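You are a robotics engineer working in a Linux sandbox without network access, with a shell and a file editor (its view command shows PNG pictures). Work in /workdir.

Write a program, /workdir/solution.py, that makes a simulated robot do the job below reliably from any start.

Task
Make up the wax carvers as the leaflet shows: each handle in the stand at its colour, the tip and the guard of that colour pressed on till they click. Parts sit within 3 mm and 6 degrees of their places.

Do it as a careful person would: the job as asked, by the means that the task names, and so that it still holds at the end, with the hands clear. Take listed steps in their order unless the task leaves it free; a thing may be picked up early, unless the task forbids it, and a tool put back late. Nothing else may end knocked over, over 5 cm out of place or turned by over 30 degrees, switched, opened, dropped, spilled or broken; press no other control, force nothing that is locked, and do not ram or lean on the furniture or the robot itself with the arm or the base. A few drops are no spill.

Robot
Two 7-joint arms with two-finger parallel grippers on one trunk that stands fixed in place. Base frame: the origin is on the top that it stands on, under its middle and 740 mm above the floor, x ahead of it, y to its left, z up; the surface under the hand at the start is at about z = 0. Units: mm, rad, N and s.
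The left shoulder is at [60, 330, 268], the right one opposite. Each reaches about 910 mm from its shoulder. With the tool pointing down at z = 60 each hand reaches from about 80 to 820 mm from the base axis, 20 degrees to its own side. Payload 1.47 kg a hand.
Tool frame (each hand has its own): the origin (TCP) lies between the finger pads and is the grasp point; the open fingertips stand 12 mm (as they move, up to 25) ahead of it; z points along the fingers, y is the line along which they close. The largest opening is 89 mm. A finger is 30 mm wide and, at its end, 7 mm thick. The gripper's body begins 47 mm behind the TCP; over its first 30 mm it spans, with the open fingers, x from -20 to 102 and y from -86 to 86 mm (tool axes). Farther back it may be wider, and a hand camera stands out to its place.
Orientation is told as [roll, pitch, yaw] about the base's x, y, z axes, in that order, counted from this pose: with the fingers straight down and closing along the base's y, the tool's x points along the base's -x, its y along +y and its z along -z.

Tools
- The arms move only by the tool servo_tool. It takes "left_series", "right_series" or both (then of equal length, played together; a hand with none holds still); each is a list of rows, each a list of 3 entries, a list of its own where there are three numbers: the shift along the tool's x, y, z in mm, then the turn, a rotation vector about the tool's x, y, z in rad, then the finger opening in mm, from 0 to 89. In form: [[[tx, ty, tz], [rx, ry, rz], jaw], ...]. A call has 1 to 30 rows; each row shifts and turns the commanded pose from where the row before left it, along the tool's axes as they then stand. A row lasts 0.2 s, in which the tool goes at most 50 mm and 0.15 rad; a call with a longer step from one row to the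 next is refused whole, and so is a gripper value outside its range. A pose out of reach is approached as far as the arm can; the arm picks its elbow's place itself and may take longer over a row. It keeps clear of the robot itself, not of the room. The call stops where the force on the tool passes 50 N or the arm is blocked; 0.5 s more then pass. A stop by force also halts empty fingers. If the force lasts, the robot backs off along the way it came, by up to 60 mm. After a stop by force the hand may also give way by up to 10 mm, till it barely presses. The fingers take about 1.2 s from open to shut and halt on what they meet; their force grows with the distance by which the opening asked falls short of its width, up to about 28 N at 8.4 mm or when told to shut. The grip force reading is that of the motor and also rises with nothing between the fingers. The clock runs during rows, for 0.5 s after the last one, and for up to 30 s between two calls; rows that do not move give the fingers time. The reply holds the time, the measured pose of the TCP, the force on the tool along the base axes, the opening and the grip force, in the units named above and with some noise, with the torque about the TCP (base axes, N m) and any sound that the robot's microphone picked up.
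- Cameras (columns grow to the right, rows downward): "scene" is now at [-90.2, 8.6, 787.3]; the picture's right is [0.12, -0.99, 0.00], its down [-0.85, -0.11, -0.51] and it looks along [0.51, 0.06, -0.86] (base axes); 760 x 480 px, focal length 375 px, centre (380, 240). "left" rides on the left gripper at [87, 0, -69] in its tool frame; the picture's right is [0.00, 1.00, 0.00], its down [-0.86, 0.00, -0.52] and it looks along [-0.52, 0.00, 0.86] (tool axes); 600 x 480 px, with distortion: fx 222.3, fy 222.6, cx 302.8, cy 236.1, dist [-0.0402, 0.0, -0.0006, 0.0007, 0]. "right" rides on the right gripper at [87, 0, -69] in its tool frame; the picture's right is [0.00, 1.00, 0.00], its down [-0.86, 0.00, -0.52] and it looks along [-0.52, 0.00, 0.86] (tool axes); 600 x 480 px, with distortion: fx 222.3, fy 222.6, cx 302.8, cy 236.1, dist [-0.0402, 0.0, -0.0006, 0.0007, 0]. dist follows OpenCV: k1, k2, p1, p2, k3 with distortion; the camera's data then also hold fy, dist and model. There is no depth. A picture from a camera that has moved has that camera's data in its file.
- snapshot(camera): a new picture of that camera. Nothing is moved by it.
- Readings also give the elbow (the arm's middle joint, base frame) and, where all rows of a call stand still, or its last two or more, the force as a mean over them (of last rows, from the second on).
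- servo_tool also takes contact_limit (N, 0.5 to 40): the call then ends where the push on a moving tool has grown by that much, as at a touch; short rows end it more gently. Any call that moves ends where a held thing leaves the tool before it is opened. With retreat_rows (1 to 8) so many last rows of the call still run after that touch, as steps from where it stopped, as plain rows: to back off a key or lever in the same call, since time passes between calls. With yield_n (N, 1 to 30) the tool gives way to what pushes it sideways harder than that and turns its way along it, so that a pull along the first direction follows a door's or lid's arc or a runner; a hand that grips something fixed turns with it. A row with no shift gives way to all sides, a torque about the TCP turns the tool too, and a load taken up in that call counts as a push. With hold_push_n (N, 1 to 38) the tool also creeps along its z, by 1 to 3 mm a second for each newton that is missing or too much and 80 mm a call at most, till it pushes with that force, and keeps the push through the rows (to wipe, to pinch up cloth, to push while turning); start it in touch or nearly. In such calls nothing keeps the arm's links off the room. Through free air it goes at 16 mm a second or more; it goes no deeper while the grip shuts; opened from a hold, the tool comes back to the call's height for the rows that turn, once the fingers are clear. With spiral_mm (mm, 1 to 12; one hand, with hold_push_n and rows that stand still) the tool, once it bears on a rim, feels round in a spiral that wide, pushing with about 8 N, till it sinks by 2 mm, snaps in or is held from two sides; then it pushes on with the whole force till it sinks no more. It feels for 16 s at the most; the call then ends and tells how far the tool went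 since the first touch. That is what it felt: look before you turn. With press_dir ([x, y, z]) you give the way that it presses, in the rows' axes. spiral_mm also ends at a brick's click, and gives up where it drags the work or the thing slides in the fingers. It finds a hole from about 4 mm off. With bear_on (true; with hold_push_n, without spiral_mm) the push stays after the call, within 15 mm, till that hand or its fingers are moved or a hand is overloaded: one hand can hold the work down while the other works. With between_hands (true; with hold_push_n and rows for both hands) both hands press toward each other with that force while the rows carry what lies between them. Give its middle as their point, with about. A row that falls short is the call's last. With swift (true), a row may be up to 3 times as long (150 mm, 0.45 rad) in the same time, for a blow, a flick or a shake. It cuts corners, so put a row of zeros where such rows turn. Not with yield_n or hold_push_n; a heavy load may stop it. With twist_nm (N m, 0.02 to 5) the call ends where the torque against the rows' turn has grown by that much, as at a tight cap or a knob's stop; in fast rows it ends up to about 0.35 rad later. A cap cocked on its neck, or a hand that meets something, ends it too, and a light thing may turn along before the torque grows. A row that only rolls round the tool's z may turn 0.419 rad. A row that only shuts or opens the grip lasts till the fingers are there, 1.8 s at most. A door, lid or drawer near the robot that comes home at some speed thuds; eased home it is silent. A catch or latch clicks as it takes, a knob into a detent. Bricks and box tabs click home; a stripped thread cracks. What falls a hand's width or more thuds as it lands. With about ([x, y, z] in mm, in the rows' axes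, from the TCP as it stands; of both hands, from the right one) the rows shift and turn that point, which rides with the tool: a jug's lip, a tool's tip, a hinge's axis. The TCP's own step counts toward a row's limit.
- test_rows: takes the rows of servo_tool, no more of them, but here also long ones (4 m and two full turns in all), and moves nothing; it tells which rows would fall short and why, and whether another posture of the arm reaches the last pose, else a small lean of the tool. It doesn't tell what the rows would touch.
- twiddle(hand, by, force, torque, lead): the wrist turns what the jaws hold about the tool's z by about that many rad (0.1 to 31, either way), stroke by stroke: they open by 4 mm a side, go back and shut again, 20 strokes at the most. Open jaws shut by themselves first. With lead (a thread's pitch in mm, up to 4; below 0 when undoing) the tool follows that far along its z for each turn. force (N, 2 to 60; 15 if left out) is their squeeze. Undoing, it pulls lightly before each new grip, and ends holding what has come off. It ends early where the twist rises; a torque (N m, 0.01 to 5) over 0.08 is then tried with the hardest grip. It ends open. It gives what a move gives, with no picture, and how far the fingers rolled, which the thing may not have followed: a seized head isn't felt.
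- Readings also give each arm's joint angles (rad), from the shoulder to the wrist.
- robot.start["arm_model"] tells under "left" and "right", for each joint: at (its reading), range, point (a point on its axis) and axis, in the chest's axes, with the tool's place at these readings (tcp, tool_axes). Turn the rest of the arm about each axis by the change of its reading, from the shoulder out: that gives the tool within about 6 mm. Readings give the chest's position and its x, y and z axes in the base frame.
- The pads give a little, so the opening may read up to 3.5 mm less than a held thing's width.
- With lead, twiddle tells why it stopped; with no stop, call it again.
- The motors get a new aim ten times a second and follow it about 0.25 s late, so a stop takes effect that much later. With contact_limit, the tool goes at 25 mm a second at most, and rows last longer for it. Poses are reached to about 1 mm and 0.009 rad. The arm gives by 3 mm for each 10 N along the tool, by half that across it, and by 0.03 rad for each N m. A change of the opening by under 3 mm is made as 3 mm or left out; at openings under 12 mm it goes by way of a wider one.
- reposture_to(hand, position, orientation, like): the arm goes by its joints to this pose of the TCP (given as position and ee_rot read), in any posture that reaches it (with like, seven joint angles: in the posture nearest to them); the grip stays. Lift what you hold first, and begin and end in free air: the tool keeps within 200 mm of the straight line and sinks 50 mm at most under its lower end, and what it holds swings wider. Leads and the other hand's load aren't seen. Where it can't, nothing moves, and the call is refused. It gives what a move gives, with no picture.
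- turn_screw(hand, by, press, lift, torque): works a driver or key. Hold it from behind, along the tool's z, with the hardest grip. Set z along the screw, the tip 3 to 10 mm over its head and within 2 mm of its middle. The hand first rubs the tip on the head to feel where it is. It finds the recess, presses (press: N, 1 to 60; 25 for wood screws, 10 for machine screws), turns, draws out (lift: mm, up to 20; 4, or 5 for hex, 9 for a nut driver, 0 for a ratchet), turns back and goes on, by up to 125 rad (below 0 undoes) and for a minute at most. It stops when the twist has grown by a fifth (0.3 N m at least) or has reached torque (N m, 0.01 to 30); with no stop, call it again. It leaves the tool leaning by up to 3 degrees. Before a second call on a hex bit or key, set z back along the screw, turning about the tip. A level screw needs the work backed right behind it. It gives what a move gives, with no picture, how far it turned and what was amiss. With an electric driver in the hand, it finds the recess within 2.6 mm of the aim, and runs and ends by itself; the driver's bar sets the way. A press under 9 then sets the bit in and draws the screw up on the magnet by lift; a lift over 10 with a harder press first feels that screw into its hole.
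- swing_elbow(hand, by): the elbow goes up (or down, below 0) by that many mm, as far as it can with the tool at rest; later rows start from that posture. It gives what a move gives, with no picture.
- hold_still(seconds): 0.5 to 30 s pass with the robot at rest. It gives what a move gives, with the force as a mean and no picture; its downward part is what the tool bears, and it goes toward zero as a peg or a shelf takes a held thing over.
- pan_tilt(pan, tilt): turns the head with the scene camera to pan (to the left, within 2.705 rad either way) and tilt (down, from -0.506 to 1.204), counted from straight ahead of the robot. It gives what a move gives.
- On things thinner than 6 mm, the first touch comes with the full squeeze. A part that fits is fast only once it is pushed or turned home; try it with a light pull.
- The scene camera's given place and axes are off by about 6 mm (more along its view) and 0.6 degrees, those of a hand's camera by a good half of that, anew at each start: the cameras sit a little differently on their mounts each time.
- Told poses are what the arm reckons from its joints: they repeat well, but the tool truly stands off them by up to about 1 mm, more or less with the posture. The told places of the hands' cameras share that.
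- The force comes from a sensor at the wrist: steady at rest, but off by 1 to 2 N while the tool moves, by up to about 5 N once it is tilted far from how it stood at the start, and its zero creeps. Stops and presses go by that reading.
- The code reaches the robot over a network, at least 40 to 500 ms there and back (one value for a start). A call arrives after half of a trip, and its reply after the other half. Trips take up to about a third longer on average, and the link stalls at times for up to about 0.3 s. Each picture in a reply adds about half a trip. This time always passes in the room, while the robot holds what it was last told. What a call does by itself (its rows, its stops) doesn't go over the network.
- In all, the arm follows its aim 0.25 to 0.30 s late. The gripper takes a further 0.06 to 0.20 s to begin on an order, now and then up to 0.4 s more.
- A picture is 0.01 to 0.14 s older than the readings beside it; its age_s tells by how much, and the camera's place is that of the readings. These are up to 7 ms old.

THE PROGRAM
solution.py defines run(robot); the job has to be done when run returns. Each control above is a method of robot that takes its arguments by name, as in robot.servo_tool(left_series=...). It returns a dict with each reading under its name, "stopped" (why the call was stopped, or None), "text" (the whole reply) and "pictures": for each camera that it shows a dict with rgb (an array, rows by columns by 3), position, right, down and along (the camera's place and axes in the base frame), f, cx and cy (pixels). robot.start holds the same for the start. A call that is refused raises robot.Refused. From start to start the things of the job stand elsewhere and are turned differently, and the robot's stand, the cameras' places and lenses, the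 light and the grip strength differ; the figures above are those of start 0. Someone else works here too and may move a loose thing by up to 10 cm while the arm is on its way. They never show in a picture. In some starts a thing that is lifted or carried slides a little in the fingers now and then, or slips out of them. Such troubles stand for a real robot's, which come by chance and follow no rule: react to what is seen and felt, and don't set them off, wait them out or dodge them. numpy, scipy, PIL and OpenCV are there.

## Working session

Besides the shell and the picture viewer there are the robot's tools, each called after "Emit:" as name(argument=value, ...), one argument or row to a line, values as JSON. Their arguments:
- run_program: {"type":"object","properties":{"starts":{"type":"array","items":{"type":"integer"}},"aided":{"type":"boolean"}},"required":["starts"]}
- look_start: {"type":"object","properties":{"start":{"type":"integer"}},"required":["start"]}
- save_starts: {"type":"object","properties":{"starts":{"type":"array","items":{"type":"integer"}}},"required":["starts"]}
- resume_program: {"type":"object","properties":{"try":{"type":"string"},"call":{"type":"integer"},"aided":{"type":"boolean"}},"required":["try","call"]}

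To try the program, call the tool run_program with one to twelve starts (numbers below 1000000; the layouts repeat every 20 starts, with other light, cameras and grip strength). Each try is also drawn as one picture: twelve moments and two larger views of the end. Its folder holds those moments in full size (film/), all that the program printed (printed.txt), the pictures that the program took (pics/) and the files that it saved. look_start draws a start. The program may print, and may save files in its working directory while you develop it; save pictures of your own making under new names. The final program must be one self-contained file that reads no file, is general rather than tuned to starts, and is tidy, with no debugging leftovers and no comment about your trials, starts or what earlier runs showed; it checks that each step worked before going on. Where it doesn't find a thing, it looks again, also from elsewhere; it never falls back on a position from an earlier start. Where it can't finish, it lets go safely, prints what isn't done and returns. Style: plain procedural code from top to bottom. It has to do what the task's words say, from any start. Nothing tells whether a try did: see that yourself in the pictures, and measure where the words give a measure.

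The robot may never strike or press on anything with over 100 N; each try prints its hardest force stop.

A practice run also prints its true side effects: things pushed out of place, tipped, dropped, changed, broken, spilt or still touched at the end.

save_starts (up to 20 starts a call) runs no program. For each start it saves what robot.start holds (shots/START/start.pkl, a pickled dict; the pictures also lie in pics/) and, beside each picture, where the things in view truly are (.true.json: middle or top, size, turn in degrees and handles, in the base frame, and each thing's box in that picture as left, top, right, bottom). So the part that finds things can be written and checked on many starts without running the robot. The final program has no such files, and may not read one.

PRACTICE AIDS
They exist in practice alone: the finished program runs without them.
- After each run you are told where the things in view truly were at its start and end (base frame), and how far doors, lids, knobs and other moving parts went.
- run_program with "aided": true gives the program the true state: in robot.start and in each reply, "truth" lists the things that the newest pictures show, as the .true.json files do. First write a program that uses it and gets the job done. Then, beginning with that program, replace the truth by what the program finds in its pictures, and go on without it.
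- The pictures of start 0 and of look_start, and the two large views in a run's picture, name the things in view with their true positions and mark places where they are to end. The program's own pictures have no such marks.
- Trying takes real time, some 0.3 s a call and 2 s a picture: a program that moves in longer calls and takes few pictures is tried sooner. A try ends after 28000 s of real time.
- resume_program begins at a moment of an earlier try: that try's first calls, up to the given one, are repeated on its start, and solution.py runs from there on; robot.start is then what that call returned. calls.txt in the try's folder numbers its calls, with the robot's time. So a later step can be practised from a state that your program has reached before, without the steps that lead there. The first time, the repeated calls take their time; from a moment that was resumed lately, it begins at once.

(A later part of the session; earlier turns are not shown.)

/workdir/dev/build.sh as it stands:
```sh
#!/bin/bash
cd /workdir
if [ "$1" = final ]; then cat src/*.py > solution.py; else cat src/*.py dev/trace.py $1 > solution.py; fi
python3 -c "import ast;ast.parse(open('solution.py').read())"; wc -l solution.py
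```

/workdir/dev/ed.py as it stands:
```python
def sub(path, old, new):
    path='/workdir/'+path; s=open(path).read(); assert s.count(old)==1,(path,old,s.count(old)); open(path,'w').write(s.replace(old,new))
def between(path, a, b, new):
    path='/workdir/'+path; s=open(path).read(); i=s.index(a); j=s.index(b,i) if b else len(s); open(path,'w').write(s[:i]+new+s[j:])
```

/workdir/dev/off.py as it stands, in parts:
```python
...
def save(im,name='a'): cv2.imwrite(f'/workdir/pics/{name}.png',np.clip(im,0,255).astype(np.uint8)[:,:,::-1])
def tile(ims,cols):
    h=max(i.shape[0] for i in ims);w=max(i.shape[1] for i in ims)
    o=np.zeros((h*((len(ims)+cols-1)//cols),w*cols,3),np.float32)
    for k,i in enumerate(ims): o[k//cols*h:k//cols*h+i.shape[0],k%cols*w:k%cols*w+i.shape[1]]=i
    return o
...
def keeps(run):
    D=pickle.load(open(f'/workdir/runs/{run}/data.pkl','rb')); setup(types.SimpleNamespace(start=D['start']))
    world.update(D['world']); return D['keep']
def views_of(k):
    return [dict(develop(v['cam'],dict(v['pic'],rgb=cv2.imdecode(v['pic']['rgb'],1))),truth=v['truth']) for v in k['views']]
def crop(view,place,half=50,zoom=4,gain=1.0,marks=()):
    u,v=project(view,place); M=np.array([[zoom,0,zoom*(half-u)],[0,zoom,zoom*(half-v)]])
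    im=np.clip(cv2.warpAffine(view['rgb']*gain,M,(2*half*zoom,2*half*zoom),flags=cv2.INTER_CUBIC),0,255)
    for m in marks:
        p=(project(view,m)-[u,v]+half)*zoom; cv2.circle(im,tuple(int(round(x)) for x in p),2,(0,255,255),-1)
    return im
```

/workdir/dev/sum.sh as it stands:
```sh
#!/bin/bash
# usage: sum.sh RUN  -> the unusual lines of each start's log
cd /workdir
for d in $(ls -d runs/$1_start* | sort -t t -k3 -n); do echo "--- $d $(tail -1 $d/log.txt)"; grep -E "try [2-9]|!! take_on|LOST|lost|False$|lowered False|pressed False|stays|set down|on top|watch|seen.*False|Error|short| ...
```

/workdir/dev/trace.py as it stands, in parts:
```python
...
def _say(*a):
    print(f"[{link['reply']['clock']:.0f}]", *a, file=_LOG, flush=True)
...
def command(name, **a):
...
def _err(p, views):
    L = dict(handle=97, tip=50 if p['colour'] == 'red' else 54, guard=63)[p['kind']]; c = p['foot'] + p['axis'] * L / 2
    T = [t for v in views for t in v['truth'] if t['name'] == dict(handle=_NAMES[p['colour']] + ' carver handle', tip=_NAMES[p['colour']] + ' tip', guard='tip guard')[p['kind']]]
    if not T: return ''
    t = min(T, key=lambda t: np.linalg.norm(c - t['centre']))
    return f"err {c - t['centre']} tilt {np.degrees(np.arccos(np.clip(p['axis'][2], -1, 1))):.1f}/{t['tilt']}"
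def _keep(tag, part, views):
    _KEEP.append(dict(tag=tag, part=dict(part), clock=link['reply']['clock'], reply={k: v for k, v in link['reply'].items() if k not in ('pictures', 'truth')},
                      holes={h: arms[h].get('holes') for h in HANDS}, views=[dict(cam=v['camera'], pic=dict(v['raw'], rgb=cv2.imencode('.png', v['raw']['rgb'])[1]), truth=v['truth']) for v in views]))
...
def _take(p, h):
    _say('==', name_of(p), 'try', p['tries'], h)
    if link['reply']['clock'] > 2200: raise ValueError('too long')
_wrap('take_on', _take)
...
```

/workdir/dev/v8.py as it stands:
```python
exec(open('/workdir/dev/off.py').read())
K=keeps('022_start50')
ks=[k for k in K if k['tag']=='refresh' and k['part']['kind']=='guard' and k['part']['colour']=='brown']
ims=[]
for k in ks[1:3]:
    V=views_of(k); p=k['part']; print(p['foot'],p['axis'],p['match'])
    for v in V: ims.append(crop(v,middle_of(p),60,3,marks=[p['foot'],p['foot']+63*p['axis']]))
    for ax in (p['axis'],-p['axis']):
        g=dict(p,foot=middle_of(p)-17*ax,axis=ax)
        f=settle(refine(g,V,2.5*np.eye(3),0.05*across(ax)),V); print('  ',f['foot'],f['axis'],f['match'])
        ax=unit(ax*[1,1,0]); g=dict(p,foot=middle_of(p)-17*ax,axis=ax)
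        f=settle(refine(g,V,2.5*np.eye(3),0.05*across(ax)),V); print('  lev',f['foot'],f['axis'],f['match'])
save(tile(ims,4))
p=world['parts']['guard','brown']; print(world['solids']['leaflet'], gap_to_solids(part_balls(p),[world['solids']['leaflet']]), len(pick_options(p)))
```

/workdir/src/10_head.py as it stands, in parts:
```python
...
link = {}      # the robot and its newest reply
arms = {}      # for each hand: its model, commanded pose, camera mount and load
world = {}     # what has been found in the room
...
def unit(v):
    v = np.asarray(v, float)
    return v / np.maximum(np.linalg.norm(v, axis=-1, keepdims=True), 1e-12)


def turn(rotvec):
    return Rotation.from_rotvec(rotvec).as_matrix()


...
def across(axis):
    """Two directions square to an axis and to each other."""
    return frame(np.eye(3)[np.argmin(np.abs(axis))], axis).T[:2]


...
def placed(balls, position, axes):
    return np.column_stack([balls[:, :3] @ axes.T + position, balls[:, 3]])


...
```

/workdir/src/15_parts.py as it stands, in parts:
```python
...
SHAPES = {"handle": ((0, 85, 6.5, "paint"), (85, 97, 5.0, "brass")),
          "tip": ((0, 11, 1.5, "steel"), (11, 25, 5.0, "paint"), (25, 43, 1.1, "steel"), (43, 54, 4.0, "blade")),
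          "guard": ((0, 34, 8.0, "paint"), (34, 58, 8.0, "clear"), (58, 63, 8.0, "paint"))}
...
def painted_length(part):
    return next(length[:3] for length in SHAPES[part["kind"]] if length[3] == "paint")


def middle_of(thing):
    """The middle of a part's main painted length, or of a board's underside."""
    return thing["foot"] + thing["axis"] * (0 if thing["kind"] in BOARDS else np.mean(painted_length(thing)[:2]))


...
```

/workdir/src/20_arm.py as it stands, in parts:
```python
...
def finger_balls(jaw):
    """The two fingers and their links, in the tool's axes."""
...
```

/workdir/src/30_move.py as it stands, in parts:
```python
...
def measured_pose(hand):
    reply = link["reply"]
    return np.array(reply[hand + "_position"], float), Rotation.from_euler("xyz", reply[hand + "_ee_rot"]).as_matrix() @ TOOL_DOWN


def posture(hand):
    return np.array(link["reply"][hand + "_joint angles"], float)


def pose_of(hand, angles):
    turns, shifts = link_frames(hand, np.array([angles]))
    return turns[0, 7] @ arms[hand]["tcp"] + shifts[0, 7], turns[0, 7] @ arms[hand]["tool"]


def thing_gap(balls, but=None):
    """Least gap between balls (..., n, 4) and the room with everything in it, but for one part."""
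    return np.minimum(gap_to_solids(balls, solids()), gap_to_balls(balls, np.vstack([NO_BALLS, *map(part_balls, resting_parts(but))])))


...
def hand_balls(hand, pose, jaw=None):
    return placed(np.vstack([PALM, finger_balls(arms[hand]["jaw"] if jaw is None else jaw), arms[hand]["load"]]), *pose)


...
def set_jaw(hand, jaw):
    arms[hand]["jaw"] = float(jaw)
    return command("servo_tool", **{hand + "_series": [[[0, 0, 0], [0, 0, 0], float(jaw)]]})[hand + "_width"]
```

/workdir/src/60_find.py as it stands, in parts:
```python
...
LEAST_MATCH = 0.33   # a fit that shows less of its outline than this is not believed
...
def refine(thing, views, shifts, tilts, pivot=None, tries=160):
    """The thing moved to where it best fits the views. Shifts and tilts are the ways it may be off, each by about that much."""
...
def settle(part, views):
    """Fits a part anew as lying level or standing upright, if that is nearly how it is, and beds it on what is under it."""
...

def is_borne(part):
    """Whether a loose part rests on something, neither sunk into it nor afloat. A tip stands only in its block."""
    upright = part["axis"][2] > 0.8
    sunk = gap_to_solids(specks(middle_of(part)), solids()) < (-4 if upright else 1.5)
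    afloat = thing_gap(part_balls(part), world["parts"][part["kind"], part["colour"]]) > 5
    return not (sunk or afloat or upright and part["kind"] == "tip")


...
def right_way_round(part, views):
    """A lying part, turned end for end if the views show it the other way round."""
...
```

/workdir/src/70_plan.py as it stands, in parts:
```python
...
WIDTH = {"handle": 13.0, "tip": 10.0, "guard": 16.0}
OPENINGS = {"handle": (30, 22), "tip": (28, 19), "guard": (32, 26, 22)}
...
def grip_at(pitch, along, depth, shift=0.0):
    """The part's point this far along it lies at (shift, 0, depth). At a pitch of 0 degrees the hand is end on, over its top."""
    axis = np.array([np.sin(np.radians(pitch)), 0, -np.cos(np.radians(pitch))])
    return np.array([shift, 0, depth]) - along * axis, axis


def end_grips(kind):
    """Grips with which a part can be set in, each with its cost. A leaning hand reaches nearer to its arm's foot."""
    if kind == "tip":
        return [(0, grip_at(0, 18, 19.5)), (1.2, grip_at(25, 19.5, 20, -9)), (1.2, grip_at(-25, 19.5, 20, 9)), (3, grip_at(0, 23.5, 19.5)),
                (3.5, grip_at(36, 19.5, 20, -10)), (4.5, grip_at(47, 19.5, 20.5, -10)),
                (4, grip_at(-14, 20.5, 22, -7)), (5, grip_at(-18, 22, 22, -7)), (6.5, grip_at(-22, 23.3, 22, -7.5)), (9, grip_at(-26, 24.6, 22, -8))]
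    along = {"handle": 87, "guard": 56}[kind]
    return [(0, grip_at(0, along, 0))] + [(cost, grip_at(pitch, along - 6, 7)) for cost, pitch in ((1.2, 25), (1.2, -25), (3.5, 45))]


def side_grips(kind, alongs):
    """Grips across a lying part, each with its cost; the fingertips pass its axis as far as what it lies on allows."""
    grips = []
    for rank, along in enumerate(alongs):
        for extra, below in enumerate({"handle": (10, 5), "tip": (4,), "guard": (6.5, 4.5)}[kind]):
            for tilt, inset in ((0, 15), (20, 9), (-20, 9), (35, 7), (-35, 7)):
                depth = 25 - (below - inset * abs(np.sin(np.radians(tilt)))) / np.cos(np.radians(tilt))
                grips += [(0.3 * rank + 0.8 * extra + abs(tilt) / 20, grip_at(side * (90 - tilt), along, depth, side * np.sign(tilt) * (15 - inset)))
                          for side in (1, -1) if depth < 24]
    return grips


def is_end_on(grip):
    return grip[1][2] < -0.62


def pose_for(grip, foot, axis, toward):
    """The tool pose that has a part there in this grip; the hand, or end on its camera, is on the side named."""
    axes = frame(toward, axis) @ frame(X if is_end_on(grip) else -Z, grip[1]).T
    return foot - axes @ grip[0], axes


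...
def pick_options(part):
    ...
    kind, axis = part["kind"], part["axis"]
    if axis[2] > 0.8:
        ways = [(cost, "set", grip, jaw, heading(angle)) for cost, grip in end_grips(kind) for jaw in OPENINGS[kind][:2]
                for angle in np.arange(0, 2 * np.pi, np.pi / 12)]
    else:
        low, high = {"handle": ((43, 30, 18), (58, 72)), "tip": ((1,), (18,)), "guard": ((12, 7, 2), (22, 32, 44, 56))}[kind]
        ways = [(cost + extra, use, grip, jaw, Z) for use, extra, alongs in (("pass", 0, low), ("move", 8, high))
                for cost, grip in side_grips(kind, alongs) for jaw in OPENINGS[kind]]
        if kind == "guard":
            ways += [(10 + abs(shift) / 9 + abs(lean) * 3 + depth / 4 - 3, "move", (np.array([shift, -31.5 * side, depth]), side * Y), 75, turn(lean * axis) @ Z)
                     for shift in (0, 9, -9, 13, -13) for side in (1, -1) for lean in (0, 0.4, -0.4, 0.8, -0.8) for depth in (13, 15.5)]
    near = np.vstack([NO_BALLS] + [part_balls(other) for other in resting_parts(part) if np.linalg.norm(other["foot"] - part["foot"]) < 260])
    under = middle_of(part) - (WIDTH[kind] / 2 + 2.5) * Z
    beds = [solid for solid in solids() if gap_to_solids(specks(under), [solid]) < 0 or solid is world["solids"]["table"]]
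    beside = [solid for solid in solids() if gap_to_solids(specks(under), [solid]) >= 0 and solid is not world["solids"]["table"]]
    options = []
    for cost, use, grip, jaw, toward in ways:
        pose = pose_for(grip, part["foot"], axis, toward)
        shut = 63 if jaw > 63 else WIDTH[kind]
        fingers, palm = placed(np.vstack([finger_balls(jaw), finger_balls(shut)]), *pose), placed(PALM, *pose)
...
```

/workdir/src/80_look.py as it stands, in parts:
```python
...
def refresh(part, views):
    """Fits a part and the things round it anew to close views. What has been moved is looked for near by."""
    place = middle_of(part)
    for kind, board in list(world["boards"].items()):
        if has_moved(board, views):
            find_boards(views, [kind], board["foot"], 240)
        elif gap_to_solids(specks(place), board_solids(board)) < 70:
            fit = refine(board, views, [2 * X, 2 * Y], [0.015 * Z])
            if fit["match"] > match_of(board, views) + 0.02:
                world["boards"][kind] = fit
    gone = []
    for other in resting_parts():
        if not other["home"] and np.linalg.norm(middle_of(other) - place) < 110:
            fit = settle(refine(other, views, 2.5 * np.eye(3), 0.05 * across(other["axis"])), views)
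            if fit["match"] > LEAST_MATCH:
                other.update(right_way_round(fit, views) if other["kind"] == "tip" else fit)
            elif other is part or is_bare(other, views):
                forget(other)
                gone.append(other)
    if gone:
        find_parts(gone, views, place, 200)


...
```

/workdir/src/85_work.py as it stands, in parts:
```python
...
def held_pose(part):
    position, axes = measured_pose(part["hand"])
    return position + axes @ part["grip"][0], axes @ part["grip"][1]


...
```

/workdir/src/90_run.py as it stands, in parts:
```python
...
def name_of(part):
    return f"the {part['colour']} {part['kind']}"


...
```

```bash
cd /workdir && cat > /tmp/e.py <<'EOF'
exec(open('/workdir/dev/ed.py').read())
sub('src/60_find.py', '''def is_borne(part):''', '''def refit(part, views):
    """Fits a resting part anew to close views. A lying one that fits poorly is also tried level, and a guard end for end."""
    def fitted(axis):
        guess = dict(part, foot=middle_of(part) - np.mean(painted_length(part)[:2]) * axis, axis=axis)
        return settle(refine(guess, views, 2.5 * np.eye(3), 0.05 * across(axis)), views)
    fits = [fitted(part["axis"])]
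    if fits[0]["match"] < 0.5 and abs(part["axis"][2]) < 0.8:
        level = unit(part["axis"] * [1, 1, 0])
        fits += [fitted(axis) for axis in ([level, -level, -part["axis"]] if part["kind"] == "guard" else [level])]
    fit = max(fits, key=lambda fit: fit["match"] + 0.02 * (fit["axis"][2] == 0))
    return right_way_round(fit, views) if part["kind"] == "tip" else fit


def is_borne(part):''')
sub('src/80_look.py', """            fit = settle(refine(other, views, 2.5 * np.eye(3), 0.05 * across(other["axis"])), views)
            if fit["match"] > LEAST_MATCH:
                other.update(right_way_round(fit, views) if other["kind"] == "tip" else fit)
""", """            fit = refit(other, views)
            if fit["match"] > LEAST_MATCH:
                other.update(fit)
""")
sub('src/70_plan.py', """        if kind == "guard":
            ways += [(10 + abs(shift) / 9 + abs(lean) * 3 + depth / 4 - 3, "move", (np.array([shift, -31.5 * side, depth]), side * Y), 75, turn(lean * axis) @ Z)
                     for shift in (0, 9, -9, 13, -13) for side in (1, -1) for lean in (0, 0.4, -0.4, 0.8, -0.8) for depth in (13, 15.5)]
""", """        if kind == "tip":
            ways += [(2, "set", grip_at(side * 47, 18, 21.6, side * 11.8), jaw, Z) for side in (1, -1) for jaw in OPENINGS[kind]]
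        if kind == "guard":
            ways += [(7 + abs(shift) / 9 + abs(lean) * 3 + depth / 4, "move", (np.array([shift, -31.5 * side, depth]), side * Y), 75, turn(lean * axis) @ Z)
                     for shift in (0, 9, -9, 13, -13) for side in (1, -1) for lean in (0, 0.15, -0.15, 0.4, -0.4, 0.8, -0.8) for depth in (13, 15.5)]
""")
EOF
python3 /tmp/e.py; python3 - <<'EOF'
exec(open('/workdir/dev/off.py').read())
for p in (47,-47):
    g=grip_at(p,18,21.6,np.sign(p)*11.8)
    pose=pose_for(g,np.array([300,0,5.]),X,Z); print(p,is_end_on(g),pose[1].round(2),placed(finger_balls(10),*pose)[:,2].min()-3.5)
EOF
```

```text
47 True [[ 0.73  0.   -0.68]
 [ 0.    1.    0.  ]
 [ 0.68  0.    0.73]] -58.61637363533008
-47 True [[-0.73  0.   -0.68]
 [ 0.    1.    0.  ]
 [ 0.68  0.   -0.73]] 1.8179691179350428
```

```bash
cd /workdir && cat > /tmp/e.py <<'EOF'
exec(open('/workdir/dev/ed.py').read())
sub('src/70_plan.py', """        if kind == "tip":
            ways += [(2, "set", grip_at(side * 47, 18, 21.6, side * 11.8), jaw, Z) for side in (1, -1) for jaw in OPENINGS[kind]]
""", "")
between('src/70_plan.py', 'def side_grips', 'def is_end_on', '''def side_grips(kind, alongs):
    """Grips across a lying part, each with its cost; the fingertips pass its axis as far as what it lies on allows."""
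    grips = []
    for rank, along in enumerate(alongs):
        for extra, below in enumerate({"handle": (10, 5), "tip": (4,), "guard": (6.5, 4.5)}[kind]):
            for tilt in (0, 20, -20, 35, -35) if along > SHAPES[kind][0][1] or kind != "tip" else (0,):
                rise, level = abs(np.sin(np.radians(tilt))), np.cos(np.radians(tilt))
                inset = min(9, below / 2 / rise) if tilt else 15
                depth = 25 - (below - inset * rise) / level
                grips += [(0.3 * rank + 0.8 * extra + abs(tilt) / 20, grip_at(side * (90 - tilt), along, depth, side * np.sign(tilt) * (15 - inset)))
                          for side in (1, -1)]
    return grips


''')
EOF
python3 /tmp/e.py; sed -n '/^def side_grips/,/^def pose_for/p' src/70_plan.py
cat > dev/drop.py <<'EOF'

# forced drops (development only)
_R = np.random.default_rng(); _DROP = {}
_CHANCE = dict(handle=0.35, tip=0.8, guard=0.6)
_reposture0 = reposture
def reposture(hand, angles):
    part = next((p for p in world["parts"].values() if p.get("hand") == hand), None)
    if part is not None:
        key = part["kind"], part["colour"]
        _DROP.setdefault(key, _R.uniform() < _CHANCE[part["kind"]])
        if _DROP[key] and _R.uniform() < (0.9 if is_end_on(part["grip"]) else 0.5):
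            _DROP[key] = False
            mid = posture(hand) + _R.uniform(0.15, 0.95) * (angles - posture(hand))
            _reposture0(hand, mid)
            position, axes = arms[hand]["aim"]
            way = unit((pose_of(hand, angles)[0] - position) * [1, 1, 0])
            step = 12 * way * (min(thing_gap(hand_balls(hand, (position + k * way, axes))) for k in (20, 40, 60)) > 15)
            command("servo_tool", **{hand + "_series": [[(axes.T @ step).tolist(), [0, 0, 0], WIDTH[part["kind"]] + 12.0]] * 4})
            arms[hand]["aim"] = measured_pose(hand)
            _say(' FORCED DROP', name_of(part), 'at', measured_pose(hand)[0])
            command("hold_still", seconds=1.0)
            set_jaw(hand, 0)
            raise RuntimeError("forced drop")
    return _reposture0(hand, angles)
_find_parts0 = find_parts
def find_parts(parts, views, middle=(320, 0), reach=(360, 620)):
    _find_parts0(parts, views, middle, reach)
    if "hole" in world and any(p["tries"] for p in world["parts"].values()):
        for p in parts:
            _say(' search', name_of(p), *((middle_of(p), p['axis'].round(2).tolist(), round(p['match'], 2), _err(p, views)) if 'foot' in p else ['NOT FOUND', _err(dict(p, foot=p['last'] * [1, 1, 0], axis=X), views)]))
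            if len(views) <= 4: _keep('search', p, views)
EOF
sed -i "s/> 2200: raise/> 3600: raise/" dev/trace.py; sed -i 's/|REFUSED|DEVIATED|stopped"/|REFUSED|DEVIATED|FORCED|search"/' dev/sum.sh; dev/build.sh dev/drop.py; python3 dev/v8.py | tail -1
```

```text
def side_grips(kind, alongs):
    """Grips across a lying part, each with its cost; the fingertips pass its axis as far as what it lies on allows."""
    grips = []
    for rank, along in enumerate(alongs):
        for extra, below in enumerate({"handle": (10, 5), "tip": (4,), "guard": (6.5, 4.5)}[kind]):
            for tilt in (0, 20, -20, 35, -35) if along > SHAPES[kind][0][1] or kind != "tip" else (0,):
                rise, level = abs(np.sin(np.radians(tilt))), np.cos(np.radians(tilt))
                inset = min(9, below / 2 / rise) if tilt else 15
                depth = 25 - (below - inset * rise) / level
                grips += [(0.3 * rank + 0.8 * extra + abs(tilt) / 20, grip_at(side * (90 - tilt), along, depth, side * np.sign(tilt) * (15 - inset)))
                          for side in (1, -1)]
    return grips


def is_end_on(grip):
    return grip[1][2] < -0.62


def pose_for(grip, foot, axis, toward):
1897 solution.py
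 [   1.      0.03    0.    710.34]] 0.13152602734879792 2
```

Emit:
run_program(
  starts=[46,49,53,55],
  aided=true,
)

```text
start 46: the program ran to its end; ended at 1042 s after 549 calls; force stops 0; side effects: none; picture: runs/025_start46/film.png
truly, at the start (base frame, mm): needle carver handle middle [205.0, 221.0, 23.0], turned -113.0 degrees; spoon carver handle middle [248.0, 320.0, 23.0], turned -113.0 degrees; ball carver handle middle [191.0, 188.0, 23.0], turned -113.0 degrees; hook carver handle middle [234.0, 288.0, 23.0], turned -113.0 degrees; loop carver handle middle [219.0, 254.0, 23.0], turned -113.0 degrees; needle tip middle [159.0, -284.0, 36.0], turned -92.0 degrees; tip guard middle [307.0, -190.0, 8.0], turned 111.0 degrees; spoon tip middle [156.0, -364.0, 36.0], turned -92.0 degrees; tip guard middle [344.0, -307.0, 8.0], turned 33.0 degrees; ball tip middle [161.0, -204.0, 34.0], turned -92.0 degrees; tip guard middle [186.0, -318.0, 8.0], turned -3.0 degrees; hook tip middle [157.0, -324.0, 36.0], turned -92.0 degrees; tip guard middle [286.0, -396.0, 8.0], turned -23.0 degrees; loop tip middle [160.0, -244.0, 36.0], turned -92.0 degrees; tip guard middle [279.0, -109.0, 8.0], turned -159.0 degrees; carver set leaflet middle [462.0, -9.0, 133.0], turned -93.0 degrees
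truly, at the end (base frame, mm): needle carver handle middle [145.0, 96.0, 59.0], turned -4.0 degrees; spoon carver handle middle [145.0, 48.0, 59.0], turned 11.0 degrees; ball carver handle middle [145.0, 0.0, 59.0], turned -177.0 degrees; hook carver handle middle [333.0, 509.0, 7.0], turned -103.0 degrees; loop carver handle middle [145.0, -96.0, 59.0], turned 11.0 degrees; tip guard middle [145.0, 96.0, 125.0], turned -89.0 degrees; spoon tip middle [216.0, -258.0, 5.0], turned 6.0 degrees; tip guard middle [344.0, -307.0, 8.0], turned 33.0 degrees; ball tip middle [145.0, 0.0, 122.0], turned -167.0 degrees; tip guard middle [145.0, 0.0, 125.0], turned -157.0 degrees; tip guard middle [286.0, -396.0, 8.0], turned -23.0 degrees; loop tip middle [145.0, -96.0, 123.0], turned -135.0 degrees; tip guard middle [145.0, -96.0, 125.0], turned -90.0 degrees
setback with the blue handle: forced drop
setback with the blue handle: no hand gets a close look at it
setback with the blue handle: no hand gets a close look at it
setback with the blue handle: no hand gets a close look at it
setback with the blue handle: no hand gets a close look at it
setback with the purple tip: forced drop
setback with the purple tip: there is no room to take it
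setback with the purple tip: there is no room to take it
setback with the purple tip: there is no room to take it
setback with the purple tip: there is no room to take it
not done: the blue handle, the blue tip, the purple tip, the blue guard, the purple guard

start 49: the program ran to its end; ended at 1072 s after 592 calls; force stops 0; side effects: none; picture: runs/025_start49/film.png
truly, at the start (base frame, mm): needle carver handle middle [306.0, 172.0, 23.0], turned -95.0 degrees; spoon carver handle middle [315.0, 279.0, 23.0], turned -95.0 degrees; ball carver handle middle [302.0, 136.0, 23.0], turned -95.0 degrees; hook carver handle middle [312.0, 244.0, 23.0], turned -95.0 degrees; loop carver handle middle [309.0, 207.0, 23.0], turned -95.0 degrees; tip guard middle [381.0, -236.0, 8.0], turned 127.0 degrees; spoon tip middle [159.0, -335.0, 36.0], turned -85.0 degrees; tip guard middle [389.0, -312.0, 8.0], turned 126.0 degrees; tip guard middle [260.0, -284.0, 20.0], turned 9.0 degrees; hook tip middle [156.0, -295.0, 36.0], turned -85.0 degrees; tip guard middle [319.0, -423.0, 8.0], turned -58.0 degrees; tip guard middle [359.0, -152.0, 8.0], turned -97.0 degrees; carver set leaflet middle [503.0, 80.0, 133.0], turned -85.0 degrees; guard board middle [264.0, -268.0, 14.0], turned -63.0 degrees; handle rest middle [303.0, 208.0, 11.0], turned -95.0 degrees; mould cover plate middle [250.0, -530.0, 8.0], turned 0.0 degrees
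truly, at the end (base frame, mm): needle carver handle middle [195.0, 96.0, 59.0], turned 121.0 degrees; spoon carver handle middle [385.0, 221.0, 7.0], turned 5.0 degrees; ball carver handle middle [195.0, 0.0, 59.0], turned 7.0 degrees; hook carver handle middle [195.0, -48.0, 59.0], turned -11.0 degrees; loop carver handle middle [195.0, -96.0, 59.0], turned -8.0 degrees; needle tip middle [192.0, -115.0, 49.0], turned -102.0 degrees; tip guard middle [381.0, -236.0, 8.0], turned 127.0 degrees; tip guard middle [389.0, -312.0, 8.0], turned 126.0 degrees; ball tip middle [157.0, -121.0, 5.0], turned -170.0 degrees; tip guard middle [260.0, -284.0, 20.0], turned 9.0 degrees; hook tip middle [190.0, -212.0, 5.0], turned -173.0 degrees; tip guard middle [319.0, -423.0, 8.0], turned -58.0 degrees; loop tip middle [195.0, -96.0, 123.0], turned -17.0 degrees; tip guard middle [195.0, -96.0, 125.0], turned 112.0 degrees
setback with the brown handle: forced drop
setback with the purple handle: forced drop
setback with the purple handle: there is no room to take it
setback with the purple handle: there is no room to take it
setback with the purple handle: there is no room to take it
setback with the purple handle: there is no room to take it
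setback with the red tip: forced drop
setback with the brown tip: forced drop
setback with the yellow tip: forced drop
setback with the blue tip: forced drop
setback with the red tip: there is no room to take it
setback with the brown tip: there is no room to take it
setback with the blue tip: there is no room to take it
setback with the red tip: there is no room to take it
setback with the brown tip: there is no room to take it
setback with the blue tip: there is no room to take it
setback with the red tip: there is no room to take it
setback with the brown tip: there is no room to take it
setback with the blue tip: there is no room to take it
setback with the red tip: there is no room to take it
setback with the brown tip: there is no room to take it
setback with the blue tip: there is no room to take it
setback with the yellow guard: the fingers didn't get hold of it
not done: the purple handle, the red tip, the brown tip, the blue tip, the purple tip, the red guard, the brown guard, the blue guard, the purple guard

start 53: the program ran to its end; ended at 1574 s after 1027 calls; force stops 0; side effects: none; picture: runs/025_start53/film.png
truly, at the start (base frame, mm): needle carver handle middle [377.0, 248.0, 23.0], turned -119.0 degrees; spoon carver handle middle [429.0, 342.0, 23.0], turned -119.0 degrees; ball carver handle middle [360.0, 216.0, 23.0], turned -119.0 degrees; hook carver handle middle [412.0, 312.0, 23.0], turned -119.0 degrees; loop carver handle middle [395.0, 279.0, 23.0], turned -119.0 degrees; needle tip middle [257.0, -275.0, 36.0], turned -128.0 degrees; tip guard middle [392.0, -199.0, 20.0], turned 144.0 degrees; spoon tip middle [208.0, -338.0, 36.0], turned -128.0 degrees; tip guard middle [495.0, -223.0, 8.0],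 turned 54.0 degrees; ball tip middle [306.0, -211.0, 34.0], turned -128.0 degrees; tip guard middle [404.0, -289.0, 19.0], turned -96.0 degrees; hook tip middle [232.0, -306.0, 36.0], turned -128.0 degrees; tip guard middle [455.0, -304.0, 15.0], turned 74.0 degrees; loop tip middle [282.0, -243.0, 36.0], turned -128.0 degrees; tip guard middle [485.0, -36.0, 8.0], turned 25.0 degrees; carver set leaflet middle [613.0, 112.0, 133.0], turned -89.0 degrees
truly, at the end (base frame, mm): needle carver handle middle [295.0, 146.0, 59.0], turned 11.0 degrees; spoon carver handle middle [295.0, 98.0, 59.0], turned -4.0 degrees; ball carver handle middle [295.0, 50.0, 59.0], turned 2.0 degrees; hook carver handle middle [295.0, 2.0, 59.0], turned -10.0 degrees; loop carver handle middle [295.0, -46.0, 59.0], turned -11.0 degrees; needle tip middle [360.0, -297.0, 5.0], turned 6.0 degrees; tip guard middle [392.0, -199.0, 20.0], turned 144.0 degrees; spoon tip middle [295.0, 98.0, 124.0], turned -48.0 degrees; tip guard middle [295.0, 98.0, 125.0], turned 147.0 degrees; ball tip middle [304.0, -19.0, 49.0], turned -1.0 degrees; tip guard middle [404.0, -289.0, 19.0], turned -95.0 degrees; hook tip middle [296.0, 2.0, 124.0], turned -136.0 degrees; tip guard middle [295.0, 2.0, 125.0], turned -112.0 degrees; loop tip middle [295.0, -46.0, 123.0], turned -18.0 degrees; tip guard middle [295.0, -46.0, 125.0], turned 67.0 degrees
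setback with the yellow handle: forced drop
setback with the red tip: forced drop
setback with the brown tip: forced drop
setback with the yellow tip: forced drop
setback with the blue tip: forced drop
setback with the yellow tip: it is no longer where it was
setback with the red tip: there is no room to take it
setback with the brown tip: there is no room to take it
setback with the red tip: there is no room to take it
setback with the brown tip: there is no room to take it
setback with the red tip: there is no room to take it
setback with the brown tip: there is no room to take it
setback with the red tip: there is no room to take it
setback with the brown tip: there is no room to take it
setback with the yellow guard: forced drop
setback with the purple guard: forced drop
setback with the purple guard: there is no clear way to the stand
not done: the red tip, the brown tip, the red guard, the brown guard

start 55: the program ran to its end; ended at 1128 s after 660 calls; force stops 0; side effects: none; picture: runs/025_start55/film.png
truly, at the start (base frame, mm): needle carver handle middle [343.0, 293.0, 23.0], turned -82.0 degrees; spoon carver handle middle [328.0, 400.0, 23.0], turned -82.0 degrees; ball carver handle middle [348.0, 257.0, 23.0], turned -82.0 degrees; hook carver handle middle [333.0, 365.0, 23.0], turned -82.0 degrees; loop carver handle middle [338.0, 328.0, 23.0], turned -82.0 degrees; needle tip middle [215.0, -264.0, 36.0], turned -86.0 degrees; tip guard middle [383.0, -134.0, 8.0], turned 64.0 degrees; spoon tip middle [221.0, -344.0, 36.0], turned -86.0 degrees; tip guard middle [470.0, -238.0, 8.0], turned -16.0 degrees; ball tip middle [210.0, -184.0, 34.0], turned -86.0 degrees; tip guard middle [311.0, -240.0, 8.0], turned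 135.0 degrees; hook tip middle [218.0, -304.0, 36.0], turned -86.0 degrees; tip guard middle [492.0, -315.0, 8.0], turned 55.0 degrees; loop tip middle [213.0, -224.0, 36.0], turned -86.0 degrees; tip guard middle [428.0, -106.0, 8.0], turned -39.0 degrees; guard board middle [366.0, -247.0, 14.0], turned -97.0 degrees
truly, at the end (base frame, mm): needle carver handle middle [294.0, 146.0, 59.0], turned -10.0 degrees; spoon carver handle middle [505.0, 101.0, 7.0], turned -178.0 degrees; ball carver handle middle [295.0, 50.0, 59.0], turned 10.0 degrees; hook carver handle middle [295.0, 2.0, 59.0], turned -11.0 degrees; loop carver handle middle [295.0, -46.0, 59.0], turned -11.0 degrees; needle tip middle [283.0, 64.0, 49.0], turned 68.0 degrees; tip guard middle [294.0, 146.0, 125.0], turned 158.0 degrees; spoon tip middle [221.0, -344.0, 36.0], turned -86.0 degrees; tip guard middle [470.0, -238.0, 8.0], turned -16.0 degrees; ball tip middle [295.0, 50.0, 122.0], turned -162.0 degrees; tip guard middle [295.0, 50.0, 125.0], turned 110.0 degrees; hook tip middle [295.0, 2.0, 123.0], turned 29.0 degrees; tip guard middle [295.0, 2.0, 125.0], turned -76.0 degrees; loop tip middle [301.0, -144.0, 5.0], turned -14.0 degrees; tip guard middle [428.0, -106.0, 8.0], turned -39.0 degrees
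setback with the purple handle: forced drop
setback with the purple handle: there is no room to take it
setback with the purple handle: there is no room to take it
setback with the purple handle: there is no room to take it
setback with the purple handle: there is no room to take it
setback with the brown tip: forced drop
setback with the yellow tip: forced drop
setback with the brown tip: the fingers met something on the way to it
setback with the yellow tip: there is no room to take it
setback with the yellow tip: there is no room to take it
setback with the yellow tip: there is no room to take it
setback with the yellow tip: there is no room to take it
setback with the brown guard: forced drop
not done: the purple handle, the brown tip (in place, but it gave no click), the yellow tip, the purple tip, the yellow guard, the purple guard
```

```bash
cd /workdir && for s in 46 49 53 55; do echo "--- $s"; grep -E "FORCED|search|try 2|try 3|!! take_on|set down|handed|seen.*False|DEVI" runs/025_start$s/log.txt | grep -v -E "forced drop|no room to take|try [23] None|handed True" | cut -c1-170; done; sed -n '/brown tip try 2/,/yellow tip try 2/p' runs/025_start55/log.txt | cut -c1-200 | head -50
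```

```text
--- 46
[355]  FORCED DROP the blue handle at [278.4 215.1 166.9]
[373]  search the blue handle NOT FOUND err [ -48.4 -294.8   -7. ] tilt 90.0/90
[389]  search the blue handle NOT FOUND err [ -48.4 -294.8   -7. ] tilt 90.0/90
[403]  search the blue handle [340.4 508.1   6.5] [-0.98, 0.22, 0.0] 0.4 err [ 1.5  0.5 -0.5] tilt 90.0/90
[471] == the blue handle try 2 left
[482]   !! take_on no hand gets a close look at it
[486] == the blue handle try 3 left
[491]   !! take_on no hand gets a close look at it
[498]   !! take_on no hand gets a close look at it
[504]   !! take_on no hand gets a close look at it
[682]    DEVIATED right [-0.41, -1.64, -0.76, 2.58, -0.45, 1.32, 0.85] -> [-0.8, -1.3, -0.69, 2.61, -0.02, 1.2, 0.42]
[700]  FORCED DROP the purple tip at [ 250.  -287.7  200.3]
[713]  search the purple tip [ 216.2 -249.2    5. ] [0.1, -1.0, 0.0] 0.51 err [ 1.1 -0.1  0. ] tilt 90.0/90
[940]  set down [266.  -92.    7.8]
[940] == the red guard try 2 right
--- 49
[202]  FORCED DROP the brown handle at [310.6  44.8 126.8]
[214]  search the brown handle [262.1  49.1   6.5] [0.8, -0.6, 0.0] 0.48 err [-2.1  1.5 -0.5] tilt 90.0/90
[371]  FORCED DROP the purple handle at [330.4 121.3 130.9]
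[383]  search the purple handle [386.3 215.6   6.5] [-0.09, 1.0, 0.0] 0.51 err [ 0.8  0.6 -0.5] tilt 90.0/90
[383] == the brown handle try 2 left
[432]    DEVIATED right [1.32, 0.02, -0.06, 2.24, 0.01, 0.88, 1.26] -> [1.02, 0.02, 0.24, 2.25, -0.0, 0.87, 1.26]
[542]  FORCED DROP the red tip at [152.6 -39.2 117.2]
[561]  search the red tip NOT FOUND err [22.3 84.4 -5. ] tilt 90.0/90
[573]  search the red tip [ 159.  -127.8    5. ] [0.16, -0.99, -0.0] 0.45 err [  3.1 -13.7   0. ] tilt 90.0/90
[608]  FORCED DROP the brown tip at [178.1 -69.3 262.8]
[621]  search the brown tip [ 289.4 -283.6   21.2] [0.16, 0.99, -0.0] 0.47 err [  98.8 -159.7  -27.8] tilt 90.0/90
[662]  FORCED DROP the yellow tip at [ 131.8 -150.9  116.8]
[682]  search the yellow tip [  63.7 -144.2    5. ] [-0.78, -0.63, 0.0] 0.52 err [-1.3 -0.8  0. ] tilt 90.0/90
[682] == the yellow tip try 2 left
[804]  FORCED DROP the blue tip at [ 195.2 -209.3  112.7]
[821]  search the blue tip [ 189.9 -203.6    5. ] [0.14, -0.99, -0.0] 0.53 err [ 1.2 -0.5  0. ] tilt 90.0/90
[966]   !! take_on the fingers didn't get hold of it
[971] == the yellow guard try 2 left
[985]  search the yellow guard [ 316.  -219.5    8. ] [-0.17, -0.99, 0.0] 0.44 err [-0.5  0.2  0. ] tilt 90.0/89
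--- 53
[258]  FORCED DROP the yellow handle at [389.5 150.2 144.3]
[270]  search the yellow handle [403.2 174.6  14.6] [0.56, -0.81, -0.17] 0.51 err [ 0.6  0.7 -0.4] tilt 99.5/101
[393] == the yellow handle try 2 left
[482]  FORCED DROP the red tip at [282.9  77.8 165.3]
[498]  search the red tip [303.7 -11.7  49. ] [-0.01, -1.0, 0.0] 0.59 err [0.7 0.3 0. ] tilt 90.0/90
[529]  FORCED DROP the brown tip at [ 361.2 -191.8  211.7]
[540]  search the brown tip [306.1 -13.3  49. ] [0.09, -1.0, 0.0] 0.4 err [-53.1 274.7  44. ] tilt 90.0/90
[568]  FORCED DROP the yellow tip at [286.3 -20.  169.8]
[581]  search the yellow tip [ 399.5 -163.2   25. ] [-0.89, 0.46, 0.0] 0.36 err [164.5 -92.   20. ] tilt 90.0/90
[611]  FORCED DROP the blue tip at [ 291.6 -122.2  166. ]
[628]  search the blue tip [ 265.4 -135.9    5. ] [-1.0, -0.04, 0.0] 0.47 err [-0.6 -0.3  0. ] tilt 90.0/90
[677] == the blue tip try 2 right
[803] == the yellow tip try 2 right
[811]  search the yellow tip NOT FOUND err [ 215.4 -104.6   -5. ] tilt 90.0/90
[811]   !! take_on it is no longer where it was
[823]  search the yellow tip NOT FOUND err [ 215.4 -104.6   -5. ] tilt 90.0/90
[835]  search the yellow tip NOT FOUND err [ 215.4 -104.6   -5. ] tilt 90.0/90
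[849]  search the yellow tip [233.9 -64.9   5. ] [-0.95, -0.33, 0.0] 0.38 err [-1.6 -0.9  0. ] tilt 90.0/90
[849] == the yellow tip try 3 right
[888]  set down [191.3 -35.4   5. ]
[1062]  FORCED DROP the yellow guard at [417.   -6.2  99. ]
[1078]  search the yellow guard [415.5 -48.2   8. ] [0.71, 0.7, 0.0] 0.44 err [-0.1  0.   0. ] tilt 90.0/90
[1122]  FORCED DROP the purple guard at [399.1  63.3 167.3]
[1138]  search the purple guard [357.7 -15.7   8. ] [-0.15, -0.99, 0.0] 0.54 err [ 0.6 -0.1  0. ] tilt 90.0/89
[1138] == the yellow guard try 2 right
[1148]  search the yellow guard [438.1 -70.7   8. ] [0.7, 0.71, 0.0] 0.6 err [0.2 0.7 0. ] tilt 90.0/89
[1243]  set down [ 488.9 -302.1    8. ]
[1243] == the blue guard try 2 right
[1300] == the purple guard try 2 right
[1361]   !! take_on there is no clear way to the stand
[1363] == the purple guard try 3 left
[1503]  set down [439.1  -0.8   0.4]
--- 55
[395]  FORCED DROP the purple handle at [344.6  64.7 213.1]
[411]  search the purple handle [505.6  95.6   6.5] [-0.03, 1.0, 0.0] 0.55 err [ 0.4  0.6 -0.5] tilt 90.0/90
[539]  FORCED DROP the brown tip at [ 200.5 -217.1  141.8]
[556]  search the brown tip [ 225.6 -255.    27. ] [0.0, 0.0, 1.0] 0.35 err [-8.4 -2.  11. ] tilt 0.0/90
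[585]  FORCED DROP the yellow tip at [298.6 -33.1 163.1]
[600]  search the yellow tip NOT FOUND err [ 24.9 110.8  -5. ] tilt 90.0/90
[612]  search the yellow tip [505.1 144.3   5. ] [-0.43, -0.9, 0.0] 0.34 err [200.2 280.2   0. ] tilt 90.0/90
[653] == the brown tip try 2 left
[668]   !! take_on the fingers met something on the way to it
[674] == the brown tip try 3 right
[998]    DEVIATED right [0.75, 0.02, -0.27, 2.5, 1.22, 0.78, -1.74] -> [0.44, 0.02, 0.04, 2.5, 1.22, 0.76, -1.74]
[1000]  FORCED DROP the brown guard at [433.4 -27.1 117. ]
[1012]  search the brown guard [390.   24.3   8. ] [0.79, 0.61, 0.0] 0.49 err [-0.5 -0.8  0. ] tilt 90.0/89
[1012] == the brown guard try 2 right
[653] == the brown tip try 2 left
[658]  refresh [ 226.2 -253.6    9. ] [0.0, 0.0, 1.0] 0.43 err [-7.8 -0.6 11. ] tilt 0.0/90
[668]   !! pick_up the fingers met something on the way to it
[668]   !! take_on the fingers met something on the way to it
[674] == the brown tip try 3 right
[684]  refresh [ 224.7 -257.2    9. ] [0.0, 0.0, 1.0] 0.42 err [-10.3  -2.2  11. ] tilt 0.0/90
[698]  picked right set foot [17.2  0.  37.6] pitch -25.0 w 9.5
[702]  slide right True [0.0, 0.0, 0.44] foot [17.2  0.  37.6] pitch -25.0 err [-10.1  -0.1  11.6] tilt 0.1/89
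[705]  socket [-0.5 -0.6  0. ]
[712]  lowered False foot [-0.5  0.4 95.6] click False
[719]  watch left True [-11.   94.8 -12.4]
[719]  held right foot [17.2  0.  37.6] pitch -25.0 -> foot [ 8.2  0.1 37.4] pitch 15.1 0.49 err [ 0.1 -0.4  7.9] tilt 39.9/90
[723]  socket None
[730]     servo right {'contact_limit': 7} [277.6 146.1 134.3] F [ 0.1 -0.8 -0.3] w 9.5 stopped in row 18 (right hand): contact
[730]  lowered True foot [  0.3   0.3 100.4] click False
[743]  pressed False [(134.3, 2), (134.5, 7), (134.2, 9), (132.5, 11), (130.5, 11), (128.4, 13), (128.2, 15), (128.1, 20), (127.7, 24), (127.3, 27), (127.2, 31), (127.1, 36), (127.1, -1)]
[760]  pressed on top False
[771]  pressed on top False
[783]  pressed on top False
[795]  seen the brown tip True [0.59]
[800]  set in True
[800] == the yellow tip try 2 None
```

```bash
cd /workdir && cat > dev/v8.py <<'EOF'
exec(open('/workdir/dev/off.py').read())
K=keeps('025_start55')
ims=[]
for k in K:
    p=k['part']
    if p['kind']=='tip' and p['colour']=='brown' and k['clock']>650:
        V=views_of(k); print(k['tag'],k['clock'],len(V))
        for v in V[:3]:
            if 'hand' in p:
                link['reply']=k['reply']; f,a=held_pose(p); c=f+18*a
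            else: c=middle_of(p)
            ims.append(crop(v,c,50,3,1.3))
save(tile(ims,5))
EOF
python3 dev/v8.py; grep -h -E "refresh" -B1 runs/025_start*/log.txt | grep -A1 -E "tip try [2-9]" | grep refresh | cut -c1-120;  grep -h -E "refresh" -B1 runs/022_start*/log.txt | grep -A1 -E "tip try 1" | grep refresh | awk '{for(i=1;i<=NF;i++) if($i=="err") printf "%s ", $(i-1)}'
```

```text
refresh 658.3 2
refresh 683.5 2
slide 702.2 1
held 718.8 2
seen 794.7 3
[720]  refresh [ 213.5 -231.     5. ] [0.1, -1.0, 0.0] 0.62 err [0.2 0.1 0. ] tilt 90.0/90
[731]  refresh [ 214.  -230.8    5. ] [0.1, -1.0, 0.0] 0.62 err [0.6 0.3 0. ] tilt 90.0/90
[742]  refresh [ 213.8 -231.1    5. ] [0.1, -0.99, 0.0] 0.61 err [0.5 0.  0. ] tilt 90.0/90
[751]  refresh [ 214.  -231.1    5. ] [0.1, -1.0, 0.0] 0.61 err [0.5 0.  0. ] tilt 90.0/90
[696]  refresh [  78.9 -132.1    5. ] [-0.78, -0.63, 0.0] 0.67 err [-0.1 -0.1  0. ] tilt 90.0/90
[829]  refresh [ 156.1 -110.5    5. ] [0.15, -0.99, -0.0] 0.49 err [  2.9 -14.2   0. ] tilt 90.0/90
[840]  refresh [ 286.1 -304.8   19.6] [0.12, 0.99, 0.0] 0.35 err [  97.2 -163.   -29.4] tilt 90.0/90
[852]  refresh [ 187.2 -185.5    5. ] [0.13, -0.99, 0.0] 0.63 err [ 0.6 -0.3  0. ] tilt 90.0/90
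[861]  refresh [ 156.1 -110.8    5. ] [0.17, -0.99, 0.0] 0.48 err [  3.4 -14.5   0. ] tilt 90.0/90
[871]  refresh [ 286.3 -304.6   19.8] [0.11, 0.99, 0.0] 0.34 err [  97.3 -162.8  -29.2] tilt 90.0/90
[881]  refresh [ 186.8 -185.7    5. ] [0.13, -0.99, 0.0] 0.64 err [ 0.4 -0.4  0. ] tilt 90.0/90
[893]  refresh [ 156.3 -110.4    5. ] [0.15, -0.99, 0.0] 0.49 err [  3.2 -14.1   0. ] tilt 90.0/90
[902]  refresh [ 286.7 -304.6   19.7] [0.1, 1.0, 0.0] 0.33 err [  97.4 -162.7  -29.3] tilt 90.0/90
[912]  refresh [ 187.4 -185.6    5. ] [0.12, -0.99, 0.0] 0.63 err [ 0.7 -0.4  0. ] tilt 90.0/90
[923]  refresh [ 156.  -110.6    5. ] [0.17, -0.99, 0.0] 0.48 err [  3.3 -14.3   0. ] tilt 90.0/90
[933]  refresh [ 285.4 -304.8   19.9] [0.14, 0.99, 0.0] 0.34 err [  97.2 -163.   -29.1] tilt 90.0/90
[942]  refresh [ 187.  -185.4    5. ] [0.12, -0.99, 0.0] 0.62 err [ 0.3 -0.2  0. ] tilt 90.0/90
[686]  refresh [ 283.6 -134.9    5. ] [-1.0, -0.06, 0.0] 0.63 err [-0.3 -0.5  0. ] tilt 90.0/90
[861]  refresh [252.6 -59.1   5. ] [-0.95, -0.32, 0.0] 0.41 err [ 0.  -0.6  0. ] tilt 90.0/90
[893]  refresh [191.6 -35.2   5. ] [-0.4, -0.92, 0.0] 0.67 err [-0.2 -0.9  0. ] tilt 90.0/90
[969]  refresh [304.2   5.8  49. ] [0.01, -1.0, 0.0] 0.51 err [ 0.5 -0.2  0. ] tilt 90.0/90
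[980]  refresh [304.    5.4  49. ] [0.01, -1.0, 0.0] 0.39 err [-55.7 275.4  44. ] tilt 90.0/90
[989]  refresh [304.1   5.6  49. ] [0.02, -1.0, 0.0] 0.53 err [ 0.5 -0.4  0. ] tilt 90.0/90
[997]  refresh [304.   5.  49.] [0.03, -1.0, 0.0] 0.42 err [-55.3 275.   44. ] tilt 90.0/90
[1005]  refresh [304.2   5.8  49. ] [0.01, -1.0, 0.0] 0.53 err [ 0.4 -0.2  0. ] tilt 90.0/90
[1013]  refresh [304.5   5.1  49. ] [-0.01, -1.0, 0.0] 0.41 err [-55.8 275.1  44. ] tilt 90.0/90
[1021]  refresh [303.9   5.5  49. ] [0.01, -1.0, 0.0] 0.53 err [ 0.2 -0.5  0. ] tilt 90.0/90
[1029]  refresh [304.7   4.8  49. ] [0.0, -1.0, 0.0] 0.4 err [-55.2 274.8  44. ] tilt 90.0/90
[658]  refresh [ 226.2 -253.6    9. ] [0.0, 0.0, 1.0] 0.43 err [-7.8 -0.6 11. ] tilt 0.0/90
[684]  refresh [ 224.7 -257.2    9. ] [0.0, 0.0, 1.0] 0.42 err [-10.3  -2.2  11. ] tilt 0.0/90
[808]  refresh [497.4 126.    5. ] [0.36, 0.93, -0.0] 0.39 err [206.2 295.2   0. ] tilt 90.0/90
[823]  refresh [498.6 125.7   5. ] [0.32, 0.95, 0.0] 0.39 err [206.3 295.3   0. ] tilt 90.0/90
[836]  refresh [498.1 125.2   5. ] [0.32, 0.95, 0.0] 0.37 err [205.9 294.7   0. ] tilt 90.0/90
[849]  refresh [499. 125.   5.] [0.29, 0.96, 0.0] 0.39 err [205.8 294.8   0. ] tilt 90.0/90
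0.6 0.58 0.46 0.58 0.56 0.59 0.59 0.52 0.6 0.59 0.58 0.61 0.51 0.54 0.55 0.6 0.52 0.56 0.57 0.59 0.44 0.58 0.58 0.54 0.57 0.44 0.57 0.58 
```

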